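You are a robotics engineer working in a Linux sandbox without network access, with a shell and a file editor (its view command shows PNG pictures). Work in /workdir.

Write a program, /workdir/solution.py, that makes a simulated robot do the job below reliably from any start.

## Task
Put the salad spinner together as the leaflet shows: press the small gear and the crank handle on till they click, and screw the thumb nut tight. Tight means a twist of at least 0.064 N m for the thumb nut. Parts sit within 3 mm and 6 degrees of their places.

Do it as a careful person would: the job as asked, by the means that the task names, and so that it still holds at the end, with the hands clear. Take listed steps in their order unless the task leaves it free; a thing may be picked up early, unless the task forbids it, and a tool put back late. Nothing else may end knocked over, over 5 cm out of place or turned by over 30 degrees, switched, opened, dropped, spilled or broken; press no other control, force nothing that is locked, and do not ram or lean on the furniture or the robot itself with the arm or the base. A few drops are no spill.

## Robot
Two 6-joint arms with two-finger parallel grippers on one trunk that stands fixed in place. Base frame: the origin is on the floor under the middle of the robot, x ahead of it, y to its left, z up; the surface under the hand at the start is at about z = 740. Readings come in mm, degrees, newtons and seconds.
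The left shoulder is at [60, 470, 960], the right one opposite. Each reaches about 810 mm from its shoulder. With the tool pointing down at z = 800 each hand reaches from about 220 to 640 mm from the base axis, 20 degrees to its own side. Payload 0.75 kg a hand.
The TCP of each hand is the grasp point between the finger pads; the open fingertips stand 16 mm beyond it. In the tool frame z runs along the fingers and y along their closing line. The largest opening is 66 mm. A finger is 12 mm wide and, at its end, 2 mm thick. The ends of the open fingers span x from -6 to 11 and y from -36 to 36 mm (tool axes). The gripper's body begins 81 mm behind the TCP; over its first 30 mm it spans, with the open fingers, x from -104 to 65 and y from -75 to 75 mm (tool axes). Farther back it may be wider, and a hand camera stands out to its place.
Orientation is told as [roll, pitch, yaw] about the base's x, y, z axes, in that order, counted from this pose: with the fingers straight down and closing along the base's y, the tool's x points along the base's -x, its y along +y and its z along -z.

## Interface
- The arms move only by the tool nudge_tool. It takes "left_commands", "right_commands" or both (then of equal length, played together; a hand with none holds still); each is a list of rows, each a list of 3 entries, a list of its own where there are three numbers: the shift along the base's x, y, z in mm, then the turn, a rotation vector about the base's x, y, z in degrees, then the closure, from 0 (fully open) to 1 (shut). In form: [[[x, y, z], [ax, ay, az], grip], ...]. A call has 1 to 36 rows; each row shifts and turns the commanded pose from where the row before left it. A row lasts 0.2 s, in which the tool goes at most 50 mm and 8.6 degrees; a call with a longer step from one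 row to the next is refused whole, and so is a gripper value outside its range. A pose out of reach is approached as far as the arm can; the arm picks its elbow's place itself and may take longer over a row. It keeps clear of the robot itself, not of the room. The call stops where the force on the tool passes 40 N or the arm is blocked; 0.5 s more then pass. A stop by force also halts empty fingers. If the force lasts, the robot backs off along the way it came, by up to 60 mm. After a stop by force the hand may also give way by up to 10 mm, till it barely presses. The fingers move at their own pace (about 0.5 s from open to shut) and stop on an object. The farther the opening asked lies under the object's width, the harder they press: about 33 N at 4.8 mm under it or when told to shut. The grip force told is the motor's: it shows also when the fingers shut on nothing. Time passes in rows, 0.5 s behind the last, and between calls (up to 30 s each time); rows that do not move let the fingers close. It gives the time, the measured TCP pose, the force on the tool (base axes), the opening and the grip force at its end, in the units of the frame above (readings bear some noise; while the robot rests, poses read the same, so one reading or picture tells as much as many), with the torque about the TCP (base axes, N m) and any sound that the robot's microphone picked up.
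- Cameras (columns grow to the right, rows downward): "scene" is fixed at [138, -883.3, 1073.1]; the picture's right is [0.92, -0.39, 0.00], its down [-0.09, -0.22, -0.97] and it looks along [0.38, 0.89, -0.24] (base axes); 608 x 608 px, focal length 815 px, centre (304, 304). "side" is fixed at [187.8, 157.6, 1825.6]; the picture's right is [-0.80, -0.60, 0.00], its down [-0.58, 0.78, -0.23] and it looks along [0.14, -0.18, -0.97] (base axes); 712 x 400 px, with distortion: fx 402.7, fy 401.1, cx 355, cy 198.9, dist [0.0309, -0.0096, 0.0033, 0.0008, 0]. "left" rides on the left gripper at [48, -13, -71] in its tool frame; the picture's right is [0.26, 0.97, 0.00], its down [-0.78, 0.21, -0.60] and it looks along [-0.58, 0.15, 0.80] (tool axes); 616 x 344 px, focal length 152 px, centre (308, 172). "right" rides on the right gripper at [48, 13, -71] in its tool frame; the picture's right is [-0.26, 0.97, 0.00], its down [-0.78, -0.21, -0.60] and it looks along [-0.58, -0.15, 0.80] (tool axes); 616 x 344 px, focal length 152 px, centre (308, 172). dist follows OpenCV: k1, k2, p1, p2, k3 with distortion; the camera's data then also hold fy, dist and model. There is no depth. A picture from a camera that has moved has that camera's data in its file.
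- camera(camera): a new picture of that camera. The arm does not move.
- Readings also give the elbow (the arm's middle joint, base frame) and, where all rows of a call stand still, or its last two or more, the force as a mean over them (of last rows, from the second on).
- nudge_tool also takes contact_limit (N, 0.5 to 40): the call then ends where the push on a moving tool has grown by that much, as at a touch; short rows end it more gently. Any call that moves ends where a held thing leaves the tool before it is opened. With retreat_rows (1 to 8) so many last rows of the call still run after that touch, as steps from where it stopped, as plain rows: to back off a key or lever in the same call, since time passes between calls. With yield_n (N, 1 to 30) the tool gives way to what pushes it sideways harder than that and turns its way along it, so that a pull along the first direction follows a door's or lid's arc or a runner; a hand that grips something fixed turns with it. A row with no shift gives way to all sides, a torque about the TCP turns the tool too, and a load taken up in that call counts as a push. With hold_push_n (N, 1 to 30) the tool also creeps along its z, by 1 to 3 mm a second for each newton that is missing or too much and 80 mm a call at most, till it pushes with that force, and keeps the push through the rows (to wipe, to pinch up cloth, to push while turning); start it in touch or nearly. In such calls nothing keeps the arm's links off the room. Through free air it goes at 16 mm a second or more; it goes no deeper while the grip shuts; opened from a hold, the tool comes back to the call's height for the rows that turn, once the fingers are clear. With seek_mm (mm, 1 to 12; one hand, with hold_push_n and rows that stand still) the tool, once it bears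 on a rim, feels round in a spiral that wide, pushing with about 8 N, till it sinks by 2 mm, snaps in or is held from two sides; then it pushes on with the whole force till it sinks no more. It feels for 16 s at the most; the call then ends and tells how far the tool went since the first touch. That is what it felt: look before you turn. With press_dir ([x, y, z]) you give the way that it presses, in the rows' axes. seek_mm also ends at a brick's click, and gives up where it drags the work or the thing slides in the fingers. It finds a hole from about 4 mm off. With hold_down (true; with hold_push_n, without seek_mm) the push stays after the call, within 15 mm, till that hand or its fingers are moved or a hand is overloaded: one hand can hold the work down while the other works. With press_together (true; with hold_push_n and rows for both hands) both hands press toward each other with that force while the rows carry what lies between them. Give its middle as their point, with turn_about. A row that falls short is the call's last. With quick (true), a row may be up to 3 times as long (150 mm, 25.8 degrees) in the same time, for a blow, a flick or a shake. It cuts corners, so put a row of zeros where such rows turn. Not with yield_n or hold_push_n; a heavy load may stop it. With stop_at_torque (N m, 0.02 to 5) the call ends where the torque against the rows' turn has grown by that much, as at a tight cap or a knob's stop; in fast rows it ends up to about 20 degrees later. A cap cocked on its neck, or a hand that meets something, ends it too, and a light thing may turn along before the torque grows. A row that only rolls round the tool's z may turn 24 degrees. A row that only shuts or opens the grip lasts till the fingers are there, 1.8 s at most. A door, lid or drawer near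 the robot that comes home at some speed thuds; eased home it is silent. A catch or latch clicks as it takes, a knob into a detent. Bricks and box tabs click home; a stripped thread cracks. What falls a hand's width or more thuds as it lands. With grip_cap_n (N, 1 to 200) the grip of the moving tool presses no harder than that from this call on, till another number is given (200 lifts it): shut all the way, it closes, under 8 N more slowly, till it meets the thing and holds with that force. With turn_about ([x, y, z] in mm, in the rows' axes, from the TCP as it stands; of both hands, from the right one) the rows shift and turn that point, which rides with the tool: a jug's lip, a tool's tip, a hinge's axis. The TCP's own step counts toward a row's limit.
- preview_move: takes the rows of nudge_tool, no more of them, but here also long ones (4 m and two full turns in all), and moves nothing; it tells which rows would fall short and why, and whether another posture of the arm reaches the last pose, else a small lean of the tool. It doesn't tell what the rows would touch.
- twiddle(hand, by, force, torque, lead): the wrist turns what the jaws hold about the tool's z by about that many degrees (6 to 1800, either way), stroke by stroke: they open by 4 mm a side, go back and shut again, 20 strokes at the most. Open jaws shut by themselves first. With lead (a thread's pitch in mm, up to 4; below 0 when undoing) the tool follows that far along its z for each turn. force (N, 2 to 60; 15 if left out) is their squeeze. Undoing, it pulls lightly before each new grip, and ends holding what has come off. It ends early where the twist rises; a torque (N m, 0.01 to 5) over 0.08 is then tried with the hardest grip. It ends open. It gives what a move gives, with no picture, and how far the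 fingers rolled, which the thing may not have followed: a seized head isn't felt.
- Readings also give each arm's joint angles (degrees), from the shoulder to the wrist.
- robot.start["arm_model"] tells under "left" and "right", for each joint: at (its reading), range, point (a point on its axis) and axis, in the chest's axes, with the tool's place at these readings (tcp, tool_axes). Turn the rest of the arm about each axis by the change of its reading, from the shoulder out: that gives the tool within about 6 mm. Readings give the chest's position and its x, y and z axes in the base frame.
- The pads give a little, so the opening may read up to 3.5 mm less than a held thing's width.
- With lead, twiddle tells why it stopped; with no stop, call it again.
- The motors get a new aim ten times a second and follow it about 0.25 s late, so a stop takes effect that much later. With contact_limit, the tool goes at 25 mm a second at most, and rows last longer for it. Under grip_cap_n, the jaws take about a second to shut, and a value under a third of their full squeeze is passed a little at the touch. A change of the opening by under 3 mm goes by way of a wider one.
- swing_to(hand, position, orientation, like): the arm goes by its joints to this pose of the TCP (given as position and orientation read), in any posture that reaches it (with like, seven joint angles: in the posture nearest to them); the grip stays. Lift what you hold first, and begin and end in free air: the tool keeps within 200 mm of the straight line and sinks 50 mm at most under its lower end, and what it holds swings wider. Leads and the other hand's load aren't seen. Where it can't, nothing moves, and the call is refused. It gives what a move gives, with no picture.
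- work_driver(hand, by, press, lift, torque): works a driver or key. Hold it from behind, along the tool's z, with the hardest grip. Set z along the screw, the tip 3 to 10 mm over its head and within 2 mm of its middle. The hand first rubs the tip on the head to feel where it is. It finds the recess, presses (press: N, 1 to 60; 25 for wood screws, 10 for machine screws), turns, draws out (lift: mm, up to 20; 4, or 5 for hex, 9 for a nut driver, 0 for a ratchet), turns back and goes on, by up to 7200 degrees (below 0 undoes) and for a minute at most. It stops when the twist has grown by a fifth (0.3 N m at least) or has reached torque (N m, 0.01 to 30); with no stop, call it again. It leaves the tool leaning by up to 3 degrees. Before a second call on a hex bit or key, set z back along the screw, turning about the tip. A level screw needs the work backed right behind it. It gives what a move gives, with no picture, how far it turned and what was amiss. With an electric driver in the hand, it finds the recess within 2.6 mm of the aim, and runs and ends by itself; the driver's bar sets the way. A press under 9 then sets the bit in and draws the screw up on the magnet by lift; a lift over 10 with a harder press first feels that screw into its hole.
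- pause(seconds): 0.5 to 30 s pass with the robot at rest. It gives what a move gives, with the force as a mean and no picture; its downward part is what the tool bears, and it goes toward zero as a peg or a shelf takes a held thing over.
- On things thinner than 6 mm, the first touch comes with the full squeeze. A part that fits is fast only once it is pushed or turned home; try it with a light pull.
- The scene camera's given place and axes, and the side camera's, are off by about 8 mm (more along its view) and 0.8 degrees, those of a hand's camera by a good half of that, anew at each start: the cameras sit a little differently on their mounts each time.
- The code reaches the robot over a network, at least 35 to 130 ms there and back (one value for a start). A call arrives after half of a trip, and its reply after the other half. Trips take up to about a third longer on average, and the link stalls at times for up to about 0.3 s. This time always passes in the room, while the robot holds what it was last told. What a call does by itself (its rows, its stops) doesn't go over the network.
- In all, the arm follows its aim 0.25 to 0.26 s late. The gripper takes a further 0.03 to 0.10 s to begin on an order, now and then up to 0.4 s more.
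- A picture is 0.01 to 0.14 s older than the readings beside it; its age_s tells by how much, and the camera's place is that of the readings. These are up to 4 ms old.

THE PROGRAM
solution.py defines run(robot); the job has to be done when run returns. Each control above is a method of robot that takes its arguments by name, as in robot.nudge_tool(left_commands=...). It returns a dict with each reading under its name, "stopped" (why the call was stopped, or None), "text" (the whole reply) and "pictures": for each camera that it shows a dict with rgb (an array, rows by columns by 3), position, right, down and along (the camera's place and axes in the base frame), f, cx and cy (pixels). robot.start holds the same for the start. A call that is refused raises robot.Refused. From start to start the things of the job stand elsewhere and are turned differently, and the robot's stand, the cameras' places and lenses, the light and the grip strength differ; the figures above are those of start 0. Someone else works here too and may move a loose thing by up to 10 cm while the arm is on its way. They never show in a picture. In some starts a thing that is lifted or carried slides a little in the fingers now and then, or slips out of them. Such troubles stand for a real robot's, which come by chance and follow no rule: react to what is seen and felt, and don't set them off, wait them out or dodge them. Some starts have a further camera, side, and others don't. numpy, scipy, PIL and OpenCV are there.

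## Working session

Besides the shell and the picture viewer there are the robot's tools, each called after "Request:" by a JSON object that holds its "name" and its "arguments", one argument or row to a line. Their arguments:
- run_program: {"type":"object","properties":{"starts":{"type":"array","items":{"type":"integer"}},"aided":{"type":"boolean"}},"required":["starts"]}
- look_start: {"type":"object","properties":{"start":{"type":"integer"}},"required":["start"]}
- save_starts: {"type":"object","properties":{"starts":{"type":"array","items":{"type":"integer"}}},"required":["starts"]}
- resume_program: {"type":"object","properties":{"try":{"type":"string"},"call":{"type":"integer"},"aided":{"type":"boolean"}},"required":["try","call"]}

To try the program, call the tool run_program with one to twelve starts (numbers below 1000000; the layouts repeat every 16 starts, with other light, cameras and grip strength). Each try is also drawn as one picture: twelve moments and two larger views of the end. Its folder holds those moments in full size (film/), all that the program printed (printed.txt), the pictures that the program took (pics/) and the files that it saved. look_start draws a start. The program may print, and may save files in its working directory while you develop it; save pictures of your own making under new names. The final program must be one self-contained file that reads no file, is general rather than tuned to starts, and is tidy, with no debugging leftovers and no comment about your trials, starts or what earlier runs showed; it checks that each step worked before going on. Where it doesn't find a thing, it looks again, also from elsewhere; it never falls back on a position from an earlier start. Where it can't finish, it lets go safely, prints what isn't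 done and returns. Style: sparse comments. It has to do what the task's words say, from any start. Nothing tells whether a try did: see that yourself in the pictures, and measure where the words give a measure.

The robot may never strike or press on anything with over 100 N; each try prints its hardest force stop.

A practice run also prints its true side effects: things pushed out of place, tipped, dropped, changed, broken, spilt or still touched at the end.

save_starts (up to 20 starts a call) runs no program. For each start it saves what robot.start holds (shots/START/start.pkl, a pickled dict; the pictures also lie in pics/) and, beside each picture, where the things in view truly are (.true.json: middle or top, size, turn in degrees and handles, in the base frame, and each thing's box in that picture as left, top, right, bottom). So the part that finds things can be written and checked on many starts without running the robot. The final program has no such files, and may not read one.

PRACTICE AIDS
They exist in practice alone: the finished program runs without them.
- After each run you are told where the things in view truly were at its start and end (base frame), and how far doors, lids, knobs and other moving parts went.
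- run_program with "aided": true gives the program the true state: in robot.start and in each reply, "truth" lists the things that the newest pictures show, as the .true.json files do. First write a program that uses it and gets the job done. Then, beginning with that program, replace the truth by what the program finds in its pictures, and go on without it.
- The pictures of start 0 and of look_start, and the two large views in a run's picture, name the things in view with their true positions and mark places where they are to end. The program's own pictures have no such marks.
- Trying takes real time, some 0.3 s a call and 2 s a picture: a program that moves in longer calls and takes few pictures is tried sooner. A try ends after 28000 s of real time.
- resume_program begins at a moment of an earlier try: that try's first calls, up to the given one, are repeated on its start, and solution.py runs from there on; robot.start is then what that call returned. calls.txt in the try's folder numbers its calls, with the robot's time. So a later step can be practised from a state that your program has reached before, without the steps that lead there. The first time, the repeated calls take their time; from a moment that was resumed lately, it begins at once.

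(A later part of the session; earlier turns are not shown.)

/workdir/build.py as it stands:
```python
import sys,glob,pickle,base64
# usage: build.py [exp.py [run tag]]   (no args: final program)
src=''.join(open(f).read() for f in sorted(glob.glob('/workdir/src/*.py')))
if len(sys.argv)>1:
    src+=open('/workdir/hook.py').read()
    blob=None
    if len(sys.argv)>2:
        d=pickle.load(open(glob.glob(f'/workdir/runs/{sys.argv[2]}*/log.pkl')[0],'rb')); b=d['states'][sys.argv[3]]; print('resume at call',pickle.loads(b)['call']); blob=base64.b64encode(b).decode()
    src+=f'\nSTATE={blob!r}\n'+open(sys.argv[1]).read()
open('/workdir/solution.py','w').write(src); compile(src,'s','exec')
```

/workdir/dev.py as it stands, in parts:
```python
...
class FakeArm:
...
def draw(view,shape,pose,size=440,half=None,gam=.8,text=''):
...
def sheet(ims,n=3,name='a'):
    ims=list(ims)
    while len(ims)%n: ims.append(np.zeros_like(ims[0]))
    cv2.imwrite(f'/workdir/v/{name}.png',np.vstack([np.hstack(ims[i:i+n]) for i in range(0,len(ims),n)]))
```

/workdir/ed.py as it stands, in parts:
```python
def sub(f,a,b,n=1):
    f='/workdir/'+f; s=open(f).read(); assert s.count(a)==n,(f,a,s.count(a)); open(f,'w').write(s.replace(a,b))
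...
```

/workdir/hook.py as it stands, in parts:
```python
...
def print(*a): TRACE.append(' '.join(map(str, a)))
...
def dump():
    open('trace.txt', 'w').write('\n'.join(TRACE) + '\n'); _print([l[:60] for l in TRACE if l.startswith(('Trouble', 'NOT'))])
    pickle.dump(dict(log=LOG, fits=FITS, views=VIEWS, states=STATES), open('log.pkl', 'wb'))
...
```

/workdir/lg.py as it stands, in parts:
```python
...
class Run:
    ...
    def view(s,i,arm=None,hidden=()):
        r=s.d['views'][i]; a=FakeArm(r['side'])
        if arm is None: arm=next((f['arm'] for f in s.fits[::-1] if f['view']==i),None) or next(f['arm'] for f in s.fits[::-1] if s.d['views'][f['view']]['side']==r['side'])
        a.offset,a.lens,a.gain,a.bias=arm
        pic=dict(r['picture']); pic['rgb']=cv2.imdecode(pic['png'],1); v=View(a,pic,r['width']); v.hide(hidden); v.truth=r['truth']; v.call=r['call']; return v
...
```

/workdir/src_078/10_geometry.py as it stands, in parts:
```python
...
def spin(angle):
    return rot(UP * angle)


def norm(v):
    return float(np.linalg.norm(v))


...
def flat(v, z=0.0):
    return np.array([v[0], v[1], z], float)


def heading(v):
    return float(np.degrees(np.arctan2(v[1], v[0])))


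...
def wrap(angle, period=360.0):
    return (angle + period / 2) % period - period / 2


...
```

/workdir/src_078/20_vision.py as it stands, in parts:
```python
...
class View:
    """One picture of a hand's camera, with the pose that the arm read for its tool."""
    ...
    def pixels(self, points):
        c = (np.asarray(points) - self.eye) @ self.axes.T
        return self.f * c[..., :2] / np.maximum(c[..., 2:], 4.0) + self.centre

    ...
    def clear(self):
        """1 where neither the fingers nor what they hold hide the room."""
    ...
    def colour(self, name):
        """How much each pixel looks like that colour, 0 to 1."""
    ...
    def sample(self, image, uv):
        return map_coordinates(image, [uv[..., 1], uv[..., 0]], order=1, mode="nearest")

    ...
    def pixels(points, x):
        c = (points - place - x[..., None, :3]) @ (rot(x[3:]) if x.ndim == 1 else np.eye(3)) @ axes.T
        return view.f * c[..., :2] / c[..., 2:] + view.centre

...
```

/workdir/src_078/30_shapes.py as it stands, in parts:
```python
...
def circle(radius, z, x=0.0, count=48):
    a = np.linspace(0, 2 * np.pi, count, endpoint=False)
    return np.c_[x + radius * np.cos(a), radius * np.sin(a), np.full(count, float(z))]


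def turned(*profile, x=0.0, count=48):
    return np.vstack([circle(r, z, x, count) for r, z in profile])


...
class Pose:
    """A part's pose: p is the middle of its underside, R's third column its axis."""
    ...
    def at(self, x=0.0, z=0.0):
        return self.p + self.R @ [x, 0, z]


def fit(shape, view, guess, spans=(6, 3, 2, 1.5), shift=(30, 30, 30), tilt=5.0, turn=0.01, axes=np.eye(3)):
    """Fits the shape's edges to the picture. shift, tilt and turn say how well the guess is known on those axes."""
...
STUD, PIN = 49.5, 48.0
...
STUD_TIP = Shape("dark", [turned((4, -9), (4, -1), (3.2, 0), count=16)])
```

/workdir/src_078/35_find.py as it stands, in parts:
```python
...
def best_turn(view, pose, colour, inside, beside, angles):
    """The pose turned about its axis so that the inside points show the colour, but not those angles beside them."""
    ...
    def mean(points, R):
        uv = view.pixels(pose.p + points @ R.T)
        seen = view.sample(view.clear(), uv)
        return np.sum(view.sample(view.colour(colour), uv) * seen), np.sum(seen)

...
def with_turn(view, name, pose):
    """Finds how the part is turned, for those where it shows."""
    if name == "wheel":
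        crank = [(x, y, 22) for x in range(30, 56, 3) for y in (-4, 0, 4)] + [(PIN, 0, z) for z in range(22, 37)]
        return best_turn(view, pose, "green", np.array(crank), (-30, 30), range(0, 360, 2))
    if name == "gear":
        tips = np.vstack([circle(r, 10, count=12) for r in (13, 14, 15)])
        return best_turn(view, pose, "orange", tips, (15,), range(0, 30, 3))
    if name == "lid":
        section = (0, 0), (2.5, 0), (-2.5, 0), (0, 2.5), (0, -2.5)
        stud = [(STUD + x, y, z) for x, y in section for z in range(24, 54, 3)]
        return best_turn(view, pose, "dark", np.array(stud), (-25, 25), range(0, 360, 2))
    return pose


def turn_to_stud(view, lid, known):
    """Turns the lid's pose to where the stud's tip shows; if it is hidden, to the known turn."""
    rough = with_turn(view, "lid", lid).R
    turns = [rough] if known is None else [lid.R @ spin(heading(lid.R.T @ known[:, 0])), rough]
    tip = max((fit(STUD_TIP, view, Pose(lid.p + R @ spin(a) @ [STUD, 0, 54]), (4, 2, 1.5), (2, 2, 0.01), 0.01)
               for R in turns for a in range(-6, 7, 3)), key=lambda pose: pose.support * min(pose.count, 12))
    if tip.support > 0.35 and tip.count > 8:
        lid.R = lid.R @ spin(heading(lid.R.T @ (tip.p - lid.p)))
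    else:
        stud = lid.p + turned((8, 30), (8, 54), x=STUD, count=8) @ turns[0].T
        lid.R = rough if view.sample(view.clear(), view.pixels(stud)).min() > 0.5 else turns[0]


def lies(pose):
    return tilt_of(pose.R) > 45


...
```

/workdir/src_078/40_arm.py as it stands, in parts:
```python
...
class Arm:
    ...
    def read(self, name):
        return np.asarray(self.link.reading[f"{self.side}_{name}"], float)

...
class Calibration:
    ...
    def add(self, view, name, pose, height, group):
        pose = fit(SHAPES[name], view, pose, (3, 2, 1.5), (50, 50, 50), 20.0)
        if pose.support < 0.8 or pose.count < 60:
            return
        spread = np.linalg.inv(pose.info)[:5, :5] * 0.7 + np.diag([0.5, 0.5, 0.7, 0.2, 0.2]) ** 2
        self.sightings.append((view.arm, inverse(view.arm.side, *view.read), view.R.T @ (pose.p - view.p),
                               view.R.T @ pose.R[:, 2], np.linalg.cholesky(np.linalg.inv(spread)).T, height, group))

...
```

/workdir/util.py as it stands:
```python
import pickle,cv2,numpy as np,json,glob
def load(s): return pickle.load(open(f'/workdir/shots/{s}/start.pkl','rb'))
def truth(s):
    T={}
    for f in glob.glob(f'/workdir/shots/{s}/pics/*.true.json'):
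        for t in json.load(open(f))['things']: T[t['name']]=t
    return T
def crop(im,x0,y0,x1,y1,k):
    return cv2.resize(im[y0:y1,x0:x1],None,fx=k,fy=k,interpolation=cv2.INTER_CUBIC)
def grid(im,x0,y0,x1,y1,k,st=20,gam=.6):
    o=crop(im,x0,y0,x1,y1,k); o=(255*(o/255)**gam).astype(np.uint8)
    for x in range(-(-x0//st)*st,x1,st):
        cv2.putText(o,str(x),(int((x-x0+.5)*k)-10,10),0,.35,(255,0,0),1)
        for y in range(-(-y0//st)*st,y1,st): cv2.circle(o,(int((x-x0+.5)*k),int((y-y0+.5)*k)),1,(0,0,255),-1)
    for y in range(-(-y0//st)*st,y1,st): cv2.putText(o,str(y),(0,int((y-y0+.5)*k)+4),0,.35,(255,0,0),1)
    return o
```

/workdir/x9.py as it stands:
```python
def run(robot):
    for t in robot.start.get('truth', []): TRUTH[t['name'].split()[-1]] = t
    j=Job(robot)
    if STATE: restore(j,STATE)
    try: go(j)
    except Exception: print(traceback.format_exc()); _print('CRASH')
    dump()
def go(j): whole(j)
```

View /workdir/v/a.png

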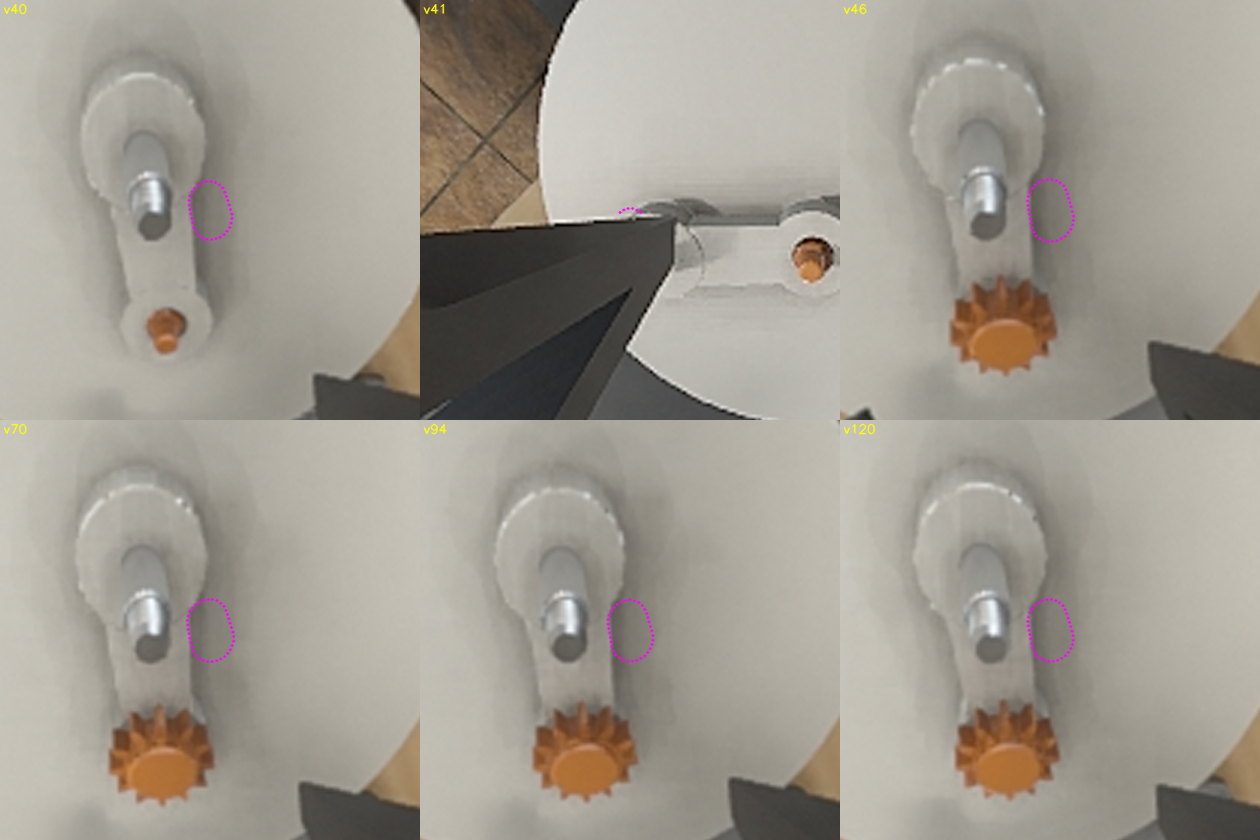

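```bash
cd /workdir && nproc && ls runs/*/log.pkl | wc -l && cat > t101.py <<'E'
from lg import *
import os
from multiprocessing import Pool
def one(d):
    tag=d.split('/')[-2]
    try: r=Run(tag)
    except Exception as e: return []
    if not isinstance(r.d,dict): return []
    out=[]
    prev=None
    for k,f in enumerate(r.fits):
        if f['name']=='stud' and r.fits[k-1]['name']=='lid' and r.fits[k-1]['view']==f['view']:
            i=f['view']; j=k-1; C=[]
            while j>=0 and r.fits[j]['name']=='lid' and r.fits[j]['view']==i: C.append(r.fits[j]); j-=1
            L=min(C,key=lambda c: abs(norm(f['guess'][0]-c['result'][0])-np.hypot(STUD,54)))
            V=r.d['views'][i]; t=V['truth'].get('lid')
            if t is None or 'yaw' not in t: continue
            S=[]; j=k
            while j<len(r.fits) and r.fits[j]['name']=='stud': S.append(r.fits[j]); j+=1
            out.append(dict(tag=tag,i=i,V=V,arm=L['arm'],lid=L['result'],S=[(s['guess'][0],s['result']) for s in S],by=f['by2']))
    return out
if __name__=='__main__':
    ds=[d for d in sorted(glob.glob('/workdir/runs/*/log.pkl')) if int(d.split('/')[-2][:3])>=40]
    with Pool(4) as p: R=sum(p.map(one,ds),[])
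    print(len(ds),len(R),sum(x['lid'][0][2]>790 for x in R))
    pickle.dump(R,open('lidset.pkl','wb'))
E
time python3 t101.py
```

```text
2
236
162 3412 545
real	0m5.322s
user	0m6.155s
sys	0m2.877s
```

```bash
cd /workdir && cat > ls_.py <<'E'
from lg import *
R=pickle.load(open('lidset.pkl','rb'))
def mkview(x):
    r=x['V']; a=FakeArm(r['side']); a.offset,a.lens,a.gain,a.bias=x['arm']
    pic=dict(r['picture']); pic['rgb']=cv2.imdecode(pic['png'],1); return View(a,pic,r['width'])
def lidof(x): return Pose(x['lid'][0],x['lid'][1])
def ty(x): return x['V']['truth']['lid']['yaw']
M=[x for x in R if x['lid'][0][2]>790]
def wheel_on(x):
    t=x['V']['truth'].get('wheel'); return t is not None and t['centre'][2]>830
E
cat > t102.py <<'E'
from ls_ import *
A=[x for x in M if not wheel_on(x) and x['V']['side']=='right']
print(len(A))
seen=set(); ims=[]
for x in A[::-1]:
    s=x['tag'].split('_')[1]
    if s in seen: continue
    seen.add(s); v=mkview(x); l=lidof(x)
    b=max(x['S'],key=lambda s:s[1][2]*min(s[1][3],12))[1]
    ims.append(draw(v,STUD_TIP,Pose(b[0],b[1]),160,half=34,text=f"{s[5:]} {b[2]:.2f} {wrap(heading(b[0]-l.p)-ty(x)):.0f}"))
    if len(ims)==56: break
sheet(ims,8)
E
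python3 t102.py
```

```text
359
```

View /workdir/v/a.png

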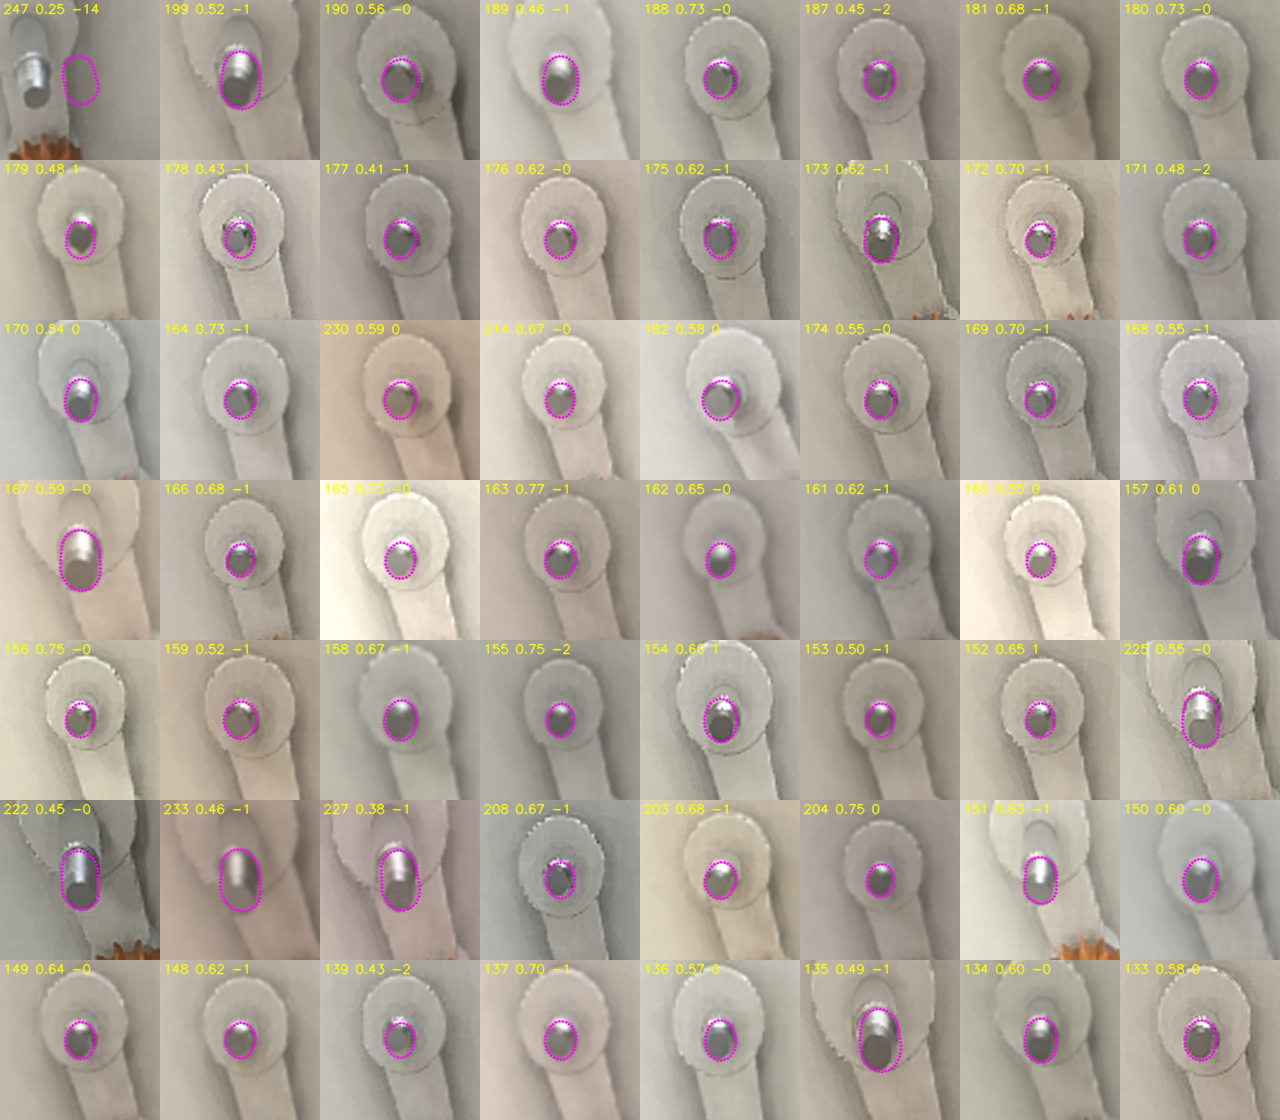

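```bash
cd /workdir && cat > t103.py <<'E'
from ls_ import *
def old(x,v,l):
    b=max(x['S'],key=lambda s:s[1][2]*min(s[1][3],12))[1]
    return (heading(b[0]-l.p) if b[2]>.35 and b[3]>8 else None)
def scan(v,l,z=54):
    A=np.arange(0,360,.5); best=[]
    dark=v.colour('dark'); clear=v.clear()
    out=[]
    for dr in (-2,-1,0,1,2):
        C=l.p+circle(STUD+dr,z,count=720)@l.R.T
        inn=v.pixels(C[:,None]+circle(1.8,0,count=8)); o=v.pixels(C[:,None]+circle(5.2,0,count=8))
        d=v.sample(dark,inn)-v.sample(dark,o); ok=v.sample(clear,o).min(1)>.5
        out.append(np.where(ok,0.5*d.mean(1)+0.5*np.sort(d,1)[:,:3].mean(1),-1))
    return np.array(out)
if __name__=='__main__':
    res=[]
    for x in R:
        if wheel_on(x): continue
        v=mkview(x); l=lidof(x)
        if norm(flat(l.p-x['V']['truth']['lid']['centre']))>25: continue
        S=scan(v,l); s=S.max(0); k=np.argmax(s); a=k*.5
        far=np.abs(wrap(np.arange(720)*.5-a))>8
        kt=int(ty(x)%360*2); vis=S[2,np.arange(kt-4,kt+5)%720].min()>-1
        o=old(x,v,l)
        res.append((x['tag'],x['i'],l.p[2]>790,norm(l.p-v.eye),vis,wrap(a-ty(x)),s[k],s[far].max(),np.nan if o is None else wrap(o-ty(x)),np.argmax(S[:,k])-2))
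    pickle.dump(res,open('t103.pkl','wb'))
    for name,sel in (('mounted',lambda r:r[2]),('near',lambda r:not r[2] and r[3]<230),('mid',lambda r:not r[2] and 230<=r[3]<330),('far',lambda r:not r[2] and r[3]>=330)):
      for vis in (1,0):
        X=np.array([r[5:] for r in res if sel(r) and r[4]==vis],float)
        if not len(X): continue
        g=np.abs(X[:,0])<5
        print(name,vis,len(X),'new bad',(~g).sum(),'sd',X[g,0].std().round(2),'good score pct',np.percentile(X[g,1],[0,2,10,50]) if g.any() else '','rival',np.percentile(X[:,2],[50,98,100]),'bad score',np.percentile(X[~g,1],[50,90,100]) if (~g).any() else '',
          '| old none',np.isnan(X[:,3]).sum(),'bad',(np.abs(X[:,3])>=5).sum(),'sd',np.nanstd(X[np.abs(X[:,3])<5,3]).round(2), 'dr',np.bincount((X[g,4]+2).astype(int),minlength=5))
E
time python3 t103.py
```

```text
mounted 1 353 new bad 21 sd 1.43 good score pct [0.27 0.3  0.35 0.46] rival [0.23 0.35 0.42] bad score [0.27 0.34 0.66] | old none 18 bad 0 sd 0.63 dr [  0   2  71 232  27]
mounted 0 19 new bad 17 sd 0.25 good score pct [0.18 0.18 0.18 0.18] rival [0.17 0.33 0.38] bad score [0.37 0.58 0.63] | old none 16 bad 0 sd 0.38 dr [0 0 2 0 0]
near 1 515 new bad 196 sd 1.35 good score pct [0.12 0.13 0.17 0.24] rival [0.2  0.49 0.64] bad score [0.36 0.53 0.67] | old none 81 bad 1 sd 0.99 dr [227   0  28  18  46]
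near 0 77 new bad 69 sd 1.63 good score pct [0.08 0.09 0.14 0.24] rival [0.01 0.53 0.55] bad score [0.01 0.43 0.63] | old none 57 bad 0 sd 0.95 dr [7 1 0 0 0]
mid 1 170 new bad 53 sd 1.68 good score pct [0.1  0.11 0.15 0.25] rival [0.09 0.33 0.46] bad score [0.31 0.54 0.64] | old none 121 bad 4 sd 1.44 dr [87  0  0  0 30]
mid 0 74 new bad 74 sd nan good score pct  rival [-1.    0.32  0.4 ] bad score [-1.    0.38  0.7 ] | old none 73 bad 0 sd 0.0 dr [0 0 0 0 0]
far 1 1323 new bad 1078 sd 2.26 good score pct [0.09 0.09 0.11 0.19] rival [0.15 0.34 0.41] bad score [0.19 0.32 0.95] | old none 1299 bad 0 sd 1.22 dr [175   8  15  14  33]
far 0 538 new bad 529 sd 2.04 good score pct [0.02 0.02 0.02 0.08] rival [0.03 0.34 0.47] bad score [0.16 0.63 1.  ] | old none 538 bad 0 sd nan dr [0 0 0 1 8]
numpy/_core/_methods.py:222: RuntimeWarning: Degrees of freedom <= 0 for slice
  ret = _var(a, axis=axis, dtype=dtype, out=out, ddof=ddof,
numpy/_core/_methods.py:180: RuntimeWarning: invalid value encountered in divide
  arrmean = um.true_divide(arrmean, div, out=arrmean,
numpy/_core/_methods.py:214: RuntimeWarning: invalid value encountered in scalar divide
  ret = ret.dtype.type(ret / rcount)
numpy/lib/_nanfunctions_impl.py:2015: RuntimeWarning: Degrees of freedom <= 0 for slice.
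  var = nanvar(a, axis=axis, dtype=dtype, out=out, ddof=ddof,

real	0m53.362s
user	0m52.506s
sys	0m0.376s
```

```bash
cd /workdir && cat > t104.py <<'E'
from ls_ import *
# mean top view at z=21 in the lid's frame
acc=0;n=0;g=0
for x in M:
    if wheel_on(x): continue
    b=max(x['S'],key=lambda s:s[1][2]*min(s[1][3],12))[1]
    if b[2]<.55 or b[3]<9: continue
    v=mkview(x); l=lidof(x); Rl=l.R@spin(heading(l.R.T@(b[0]-l.p)))
    X,Y=np.meshgrid(np.arange(-20,75,.1),np.arange(-25,25,.1))
    uv=v.pixels(l.p+np.dstack([X,Y,X*0+21])@Rl.T)
    im=v.sample(-v.colour('dark'),uv); c=v.sample(v.clear(),uv); im=im-np.median(im); acc=acc+im*c; n=n+c
m=acc/n
o=np.clip(128+m*400,0,255).astype(np.uint8); o=cv2.cvtColor(o,cv2.COLOR_GRAY2BGR)
for xx in range(-20,75,5):
    for yy in range(-25,25,5): cv2.circle(o,((xx+20)*10,(yy+25)*10),1,(0,0,255),-1)
cv2.imwrite('v/a.png',o)
for xx in (20,25,30,49.5):
    col=m[:,int((xx+20)*10)]; d=np.abs(np.gradient(gaussian_filter1d(col,2))); ys=np.arange(-25,25,.1)
    print(xx,ys[np.argmax(d*(ys<-7))].round(1),ys[np.argmax(d*(ys>7))].round(1))
E
python3 t104.py
```

```text
20 -10.4 10.6
25 -10.4 10.6
30 -10.3 10.6
49.5 -14.3 8.4
```

View /workdir/v/a.png

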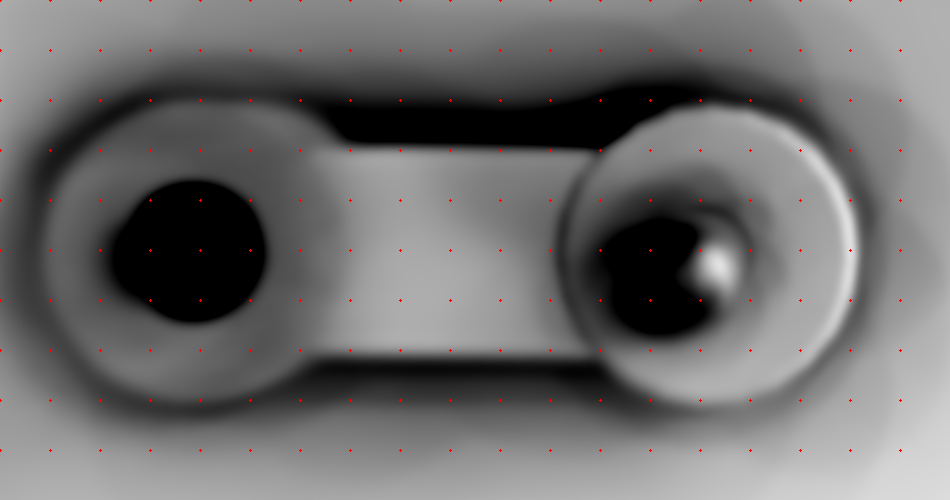

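```bash
cd /workdir && cat > t105.py <<'E'
from ls_ import *
from t103 import old
def feats(d):
    rib=np.array([(x,s*(10.4+d),20) for x in range(18,38,2) for s in (1,-1)],float)
    boss=circle(14.7+d,21,x=STUD,count=20)
    stud=turned((4+d,46),(4+d,50),(3.5+d,54),x=STUD,count=12)
    return np.vstack([rib,boss,stud])
A=np.arange(0,360,1.); S=np.array([spin(a) for a in A])
res=[]
for x in R:
    if wheel_on(x): continue
    l=lidof(x)
    if norm(flat(l.p-x['V']['truth']['lid']['centre']))>25: continue
    v=mkview(x)
    if norm(l.p-v.eye)>430: continue
    uv=[v.pixels(l.p+np.einsum('ij,ajk,nk->ani',l.R,S,feats(d))) for d in (-1,1)]
    d=v.sample(v.colour('dark'),uv[0])-v.sample(v.colour('dark'),uv[1]); c=np.minimum(*(v.sample(v.clear(),u) for u in uv))
    rough=heading(with_turn(v,'lid',l).R[:,0]); o=old(x,v,l)
    res.append(dict(tag=x['tag'],i=x['i'],m=l.p[2]>790,dist=norm(l.p-v.eye),d=d.astype(np.float16),c=c.astype(np.float16),t=ty(x),rough=rough,old=o,side=v.arm.side))
pickle.dump(res,open('t105.pkl','wb')); print(len(res))
E
time python3 t105.py
cat > t106.py <<'E'
from dev import *
res=pickle.load(open('t105.pkl','rb'))
def mk(f,w,prior=.3):
    W=np.repeat(w,[20,20,36])
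    def g(r):
        d=r['d'].astype(float); c=r['c'].astype(float)*W
        return (f(d)*c).sum(1)/(c.sum(1)+prior*W.sum())
    return g
sg=np.repeat([-1,-1,0],[20,20,36])
V={'abs.15':mk(lambda d:np.minimum(abs(d),.15),[1,1,1]),'abs.3':mk(lambda d:np.minimum(abs(d),.3),[1,1,1]),'abs.08':mk(lambda d:np.minimum(abs(d),.08),[1,1,1]),
 'rib':mk(lambda d:np.minimum(abs(d),.2),[1,0,0]),'boss':mk(lambda d:np.minimum(abs(d),.2),[0,1,0]),'stud':mk(lambda d:np.minimum(abs(d),.3),[0,0,1])}
groups=(('mounted',lambda r:r['m']),('near',lambda r:not r['m'] and r['dist']<230),('mid',lambda r:not r['m'] and 230<=r['dist']<330),('far',lambda r:not r['m'] and r['dist']>=330))
for name,sel in groups:
  for vis in (1,0):
    X=[r for r in res if sel(r) and (r['c'][int(r['t']%360),40:].min()>.5)==vis]
    e=np.array([wrap(r['rough']-r['t']) for r in X]); print(name,vis,len(X),'rough bad',(abs(e)>6).sum(),'old none',sum(r['old'] is None for r in X),'old none&rough bad',sum(r['old'] is None and abs(wrap(r['rough']-r['t']))>6 for r in X))
    for k,g in V.items():
        s=np.array([g(r) for r in X]); a=s.argmax(1); e=wrap(a-np.array([r['t'] for r in X])); ok=abs(e)<=6
        riv=np.array([q[np.abs(wrap(np.arange(360)-b))>10].max() for q,b in zip(s,a)])/np.maximum(s.max(1),1e-6)
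        print('   ',k,'bad',(~ok).sum(),'sd',e[ok].std().round(2),'rival',np.percentile(riv[ok],[50,95,100]) if ok.any() else '')
E
python3 t106.py 2>/dev/null
```

```text
1975
mounted 1 355 rough bad 40 old none 19 old none&rough bad 12
    abs.15 bad 0 sd 0.78 rival [0.58 0.66 0.74]
    abs.3 bad 0 sd 0.71 rival [0.43 0.52 0.63]
    abs.08 bad 0 sd 0.88 rival [0.72 0.8  0.87]
    rib bad 0 sd 0.79 rival [0.35 0.53 0.72]
    boss bad 1 sd 1.06 rival [0.52 0.65 0.89]
    stud bad 1 sd 0.99 rival [0.57 0.72 0.86]
mounted 0 17 rough bad 3 old none 15 old none&rough bad 3
    abs.15 bad 0 sd 0.78 rival [0.5  0.66 0.69]
    abs.3 bad 0 sd 0.78 rival [0.42 0.59 0.61]
    abs.08 bad 0 sd 0.69 rival [0.61 0.75 0.77]
    rib bad 0 sd 0.78 rival [0.47 0.61 0.61]
    boss bad 4 sd 0.91 rival [0.67 0.78 0.78]
    stud bad 4 sd 1.07 rival [0.6  0.9  0.98]
near 1 517 rough bad 85 old none 82 old none&rough bad 38
    abs.15 bad 0 sd 0.99 rival [0.52 0.75 0.84]
    abs.3 bad 0 sd 0.94 rival [0.41 0.66 0.81]
    abs.08 bad 0 sd 1.15 rival [0.67 0.83 0.94]
    rib bad 0 sd 0.82 rival [0.44 0.54 0.9 ]
    boss bad 3 sd 0.96 rival [0.63 0.8  0.99]
    stud bad 30 sd 1.96 rival [0.57 0.88 1.  ]
near 0 75 rough bad 51 old none 56 old none&rough bad 49
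    abs.15 bad 27 sd 1.69 rival [0.65 0.86 0.96]
    abs.3 bad 26 sd 1.42 rival [0.62 0.8  0.89]
    abs.08 bad 29 sd 1.76 rival [0.74 0.94 0.99]
    rib bad 28 sd 1.23 rival [0.53 0.81 0.99]
    boss bad 44 sd 1.11 rival [0.65 0.85 0.89]
    stud bad 56 sd 1.31 rival [0.3  0.76 0.88]
mid 1 170 rough bad 16 old none 121 old none&rough bad 11
    abs.15 bad 0 sd 1.58 rival [0.53 0.67 0.89]
    abs.3 bad 0 sd 1.51 rival [0.41 0.64 0.89]
    abs.08 bad 0 sd 1.66 rival [0.68 0.77 0.96]
    rib bad 0 sd 1.4 rival [0.36 0.73 0.9 ]
    boss bad 23 sd 1.49 rival [0.71 0.87 0.99]
    stud bad 12 sd 2.31 rival [0.53 0.82 0.97]
mid 0 74 rough bad 74 old none 73 old none&rough bad 73
    abs.15 bad 66 sd 0.87 rival [0.8  0.92 0.93]
    abs.3 bad 64 sd 0.83 rival [0.74 0.96 0.99]
    abs.08 bad 68 sd 1.71 rival [0.87 0.96 0.98]
    rib bad 64 sd 1.28 rival [0.72 0.98 0.99]
    boss bad 63 sd 1.76 rival [0.71 0.95 0.96]
    stud bad 72 sd 2.5 rival [0.81 0.89 0.9 ]
far 1 707 rough bad 255 old none 687 old none&rough bad 255
    abs.15 bad 24 sd 1.8 rival [0.59 0.79 1.  ]
    abs.3 bad 44 sd 1.76 rival [0.54 0.91 1.  ]
    abs.08 bad 5 sd 1.96 rival [0.68 0.85 0.99]
    rib bad 16 sd 1.71 rival [0.38 0.58 1.  ]
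    boss bad 68 sd 1.79 rival [0.76 0.96 1.  ]
    stud bad 255 sd 2.42 rival [0.65 0.95 1.  ]
far 0 60 rough bad 52 old none 60 old none&rough bad 52
    abs.15 bad 39 sd 2.87 rival [0.67 0.99 1.  ]
    abs.3 bad 44 sd 3.09 rival [0.66 0.9  1.  ]
    abs.08 bad 38 sd 2.64 rival [0.66 0.98 1.  ]
    rib bad 42 sd 2.43 rival [0.7  0.88 0.96]
    boss bad 46 sd 4.32 rival [0.89 0.95 0.99]
    stud bad 55 sd 1.36 rival [0.23 0.63 0.64]
real	1m7.067s
user	1m6.437s
sys	0m0.624s
```

```bash
cd /workdir && cat > t107.py <<'E'
exec(open('t106.py').read().split("V={")[0])
groups=(('mounted',lambda r:r['m']),('near',lambda r:not r['m'] and r['dist']<230),('mid',lambda r:not r['m'] and 230<=r['dist']<330),('far',lambda r:not r['m'] and r['dist']>=330))
for k,g in {'.2':mk(lambda d:np.minimum(abs(d),.2),[1,1,1]),'.2 rib2':mk(lambda d:np.minimum(abs(d),.2),[2,1,1]),'.25 rib2':mk(lambda d:np.minimum(abs(d),.25),[2,1,1])}.items():
  print(k)
  for name,sel in groups:
    X=[r for r in res if sel(r)]
    s=np.array([g(r) for r in X]); a=s.argmax(1); e=wrap(a-np.array([r['t'] for r in X])); ok=abs(e)<=6
    riv=np.array([q[np.abs(wrap(np.arange(360)-b))>10].max() for q,b in zip(s,a)])/np.maximum(s.max(1),1e-6)
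    top=s.max(1)
    do=np.array([wrap(b-r['old']) for r,b in zip(X,a) if r['old'] is not None])
    print('  ',name,len(X),'bad',(~ok).sum(),'good riv',np.percentile(riv[ok],[50,95,99]),'good top',np.percentile(top[ok],[1,5,50]).round(3)*10,'bad',sorted([(round(r_,2),round(t,3)) for r_,t in zip(riv[~ok],top[~ok]) if t>0.001])[:4].__repr__().replace('np.float64',''),'vs old',do.mean().round(2),do.std().round(2),np.abs(do).max().round(1))
E
python3 t107.py
```

```text
.2
   mounted 372 bad 0 good riv [0.5  0.6  0.64] good top [0.97 1.12 1.31] bad [] vs old 0.52 0.63 6.1
   near 592 bad 27 good riv [0.47 0.73 0.81] good top [0.56 0.87 1.16] bad [((0.39), (0.023)), ((0.4), (0.023)), ((0.42), (0.023)), ((0.42), (0.023))] vs old -0.06 1.33 20.5
   mid 244 bad 66 good riv [0.48 0.7  0.83] good top [0.7  0.77 1.03] bad [((0.23), (0.009)), ((0.34), (0.017)), ((0.4), (0.02)), ((0.48), (0.002))] vs old 0.05 2.02 6.5
   far 767 bad 71 good riv [0.56 0.85 0.97] good top [0.37 0.45 0.82] bad [((0.46), (0.001)), ((0.56), (0.073)), ((0.58), (0.066)), ((0.59), (0.06))] vs old -0.22 0.41 0.8
.2 rib2
   mounted 372 bad 0 good riv [0.46 0.56 0.62] good top [1.09 1.2  1.35] bad [] vs old 0.5 0.64 6.1
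   near 592 bad 26 good riv [0.43 0.68 0.81] good top [0.72 0.91 1.24] bad [((0.38), (0.034)), ((0.38), (0.034)), ((0.4), (0.034)), ((0.4), (0.034))] vs old -0.04 1.32 20.5
   mid 244 bad 64 good riv [0.43 0.67 0.81] good top [0.73 0.85 1.11] bad [((0.24), (0.008)), ((0.33), (0.015)), ((0.4), (0.017)), ((0.48), (0.001))] vs old 0.01 2.05 6.5
   far 767 bad 43 good riv [0.51 0.76 0.95] good top [0.37 0.45 0.85] bad [((0.51), (0.057)), ((0.57), (0.066)), ((0.58), (0.067)), ((0.59), (0.072))] vs old -0.22 0.41 0.8
.25 rib2
   mounted 372 bad 0 good riv [0.41 0.52 0.57] good top [1.27 1.41 1.62] bad [] vs old 0.48 0.61 6.1
   near 592 bad 26 good riv [0.4  0.65 0.79] good top [0.87 1.02 1.48] bad [((0.38), (0.043)), ((0.38), (0.043)), ((0.38), (0.043)), ((0.38), (0.043))] vs old -0.01 1.29 20.5
   mid 244 bad 64 good riv [0.39 0.65 0.83] good top [0.74 0.9  1.26] bad [((0.24), (0.008)), ((0.35), (0.017)), ((0.48), (0.001)), ((0.5), (0.024))] vs old 0.03 2.01 6.5
   far 767 bad 52 good riv [0.48 0.76 0.88] good top [0.38 0.47 0.91] bad [((0.51), (0.061)), ((0.54), (0.075)), ((0.56), (0.073)), ((0.56), (0.073))] vs old -0.22 0.41 0.8
```

```bash
cd /workdir && cat ed.py && cat > e200.py <<'E'
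from ed import *
sub(F,'''    if name == "lid":
        section = (0, 0), (2.5, 0), (-2.5, 0), (0, 2.5), (0, -2.5)
        stud = [(STUD + x, y, z) for x, y in section for z in range(24, 54, 3)]
        return best_turn(view, pose, "dark", np.array(stud), (-25, 25), range(0, 360, 2))
''','')
s=open(F).read()
a=s.index('def turn_to_stud'); b=s.index('def lies(')
s=s[:a]+'''def rib_outline(margin):
    """Points that far outside the edges of the lid's rib, its boss and its stud."""
    rib = [(x, side * (10.4 + margin), 20) for x in range(18, 38) for side in (1, -1)]
    stud = turned((4 + margin, 46), (4 + margin, 50), (3.5 + margin, 54), x=STUD, count=12)
    return np.vstack([rib, circle(14.7 + margin, 21, x=STUD, count=20), stud])


def turn_to_stud(view, lid, known):
    """Turns the lid's pose to where its rib and stud show; if they are hidden, to the known turn."""
    turns = lid.R @ np.array([spin(a) for a in range(360)])
    sides = np.array([view.pixels(lid.p + rib_outline(margin) @ turns.swapaxes(1, 2)) for margin in (-1, 1)])
    seen = view.sample(view.clear(), sides).min(0)
    steps = np.minimum(np.ptp(view.sample(view.colour("dark"), sides), axis=0), 0.25)  # either way, for steel glints
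    score = np.sum(steps * seen, 1) / (seen.sum(1) + 29)
    if known is not None and score.max() < 0.085:
        lid.R = lid.R @ spin(heading(lid.R.T @ known[:, 0]))
        return
    lid.R = turns[np.argmax(score)]
    tip = fit(STUD_TIP, view, Pose(lid.at(STUD, 54)), (3, 2, 1.5), (2, 2, 0.01), 0.01)
    angle = heading(lid.R.T @ (tip.p - lid.p))
    if tip.support > 0.35 and tip.count > 8 and abs(angle) < 3:
        lid.R = lid.R @ spin(angle)


'''+s[b:]
open(F,'w').write(s)
E
python3 e200.py && cat > t108.py <<'E'
from ls_ import *
from t103 import old
res=[]; t0=time.time()
for x in R:
    if wheel_on(x): continue
    l=lidof(x)
    if norm(flat(l.p-x['V']['truth']['lid']['centre']))>25: continue
    v=mkview(x)
    if norm(l.p-v.eye)>330: continue
    turn_to_stud(v,l,spin(ty(x)+100)); o=old(x,v,l)
    res.append((l.p[2]>790,norm(l.p-v.eye),wrap(heading(l.R[:,0])-ty(x)),np.nan if o is None else wrap(o-ty(x))))
    if '247' in x['tag'] and l.p[2]>790: print(x['i'],res[-1][2].round(1),end='; ')
X=np.array(res,float); print((time.time()-t0)/len(X))
for n,m in (('mounted',X[:,0]>0),('near',(X[:,0]==0)&(X[:,1]<230)),('mid',(X[:,0]==0)&(X[:,1]>=230))):
    e=X[m,2]; k=np.abs(e-100)<.5; o=X[m,3]
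    print(n,len(e),'kept',k.sum(),'bad',(np.abs(e[~k])>5).sum(),np.percentile(e[~k],[0,1,10,50,90,99,100]),'old',np.nanpercentile(o,[0,1,10,50,90,99,100]))
E
python3 t108.py
```

```text
def sub(f,a,b,n=1):
    f='/workdir/'+f; s=open(f).read(); assert s.count(a)==n,(f,a,s.count(a)); open(f,'w').write(s.replace(a,b))
J='src/50_job.py'; A='src/40_arm.py'; F='src/35_find.py'; S='src/30_shapes.py'; V='src/20_vision.py'Traceback (most recent call last):
  File "/workdir/t108.py", line 12, in <module>
    if '247' in x['tag'] and l.p[2]>790: print(x['i'],res[-1][2].round(1),end='; ')
                                                      ^^^^^^^^^^^^^^^^
AttributeError: 'float' object has no attribute 'round'
```

```bash
cd /workdir && sed -i 's/res\[-1\]\[2\].round(1)/round(res[-1][2],1)/' t108.py && python3 t108.py
```

```text
40 -1.0; 41 2.0; 46 -0.8; 70 -1.0; 94 -1.0; 120 -1.2; 144 -1.2; 168 -0.8; 192 -1.1; 216 -0.8; 0.027128308024627484
mounted 372 kept 0 bad 0 [-2.09 -1.69 -1.2  -0.42  0.5   1.26  2.  ] old [-4.1  -1.74 -1.29 -0.47  0.3   0.8   1.12]
near 592 kept 30 bad 1 [-2.37 -2.   -1.    0.23  1.61  2.81  6.  ] old [-20.51  -2.96  -1.     0.43   1.31   2.33   2.59]
mid 244 kept 70 bad 0 [-4.01 -4.01 -2.   -0.    1.01  2.03  3.07] old [-7.5  -7.49 -2.55 -0.03  1.39  4.48  4.78]
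```

```bash
cd /workdir && python3 build.py x9.py
```

```text
(no output)
```

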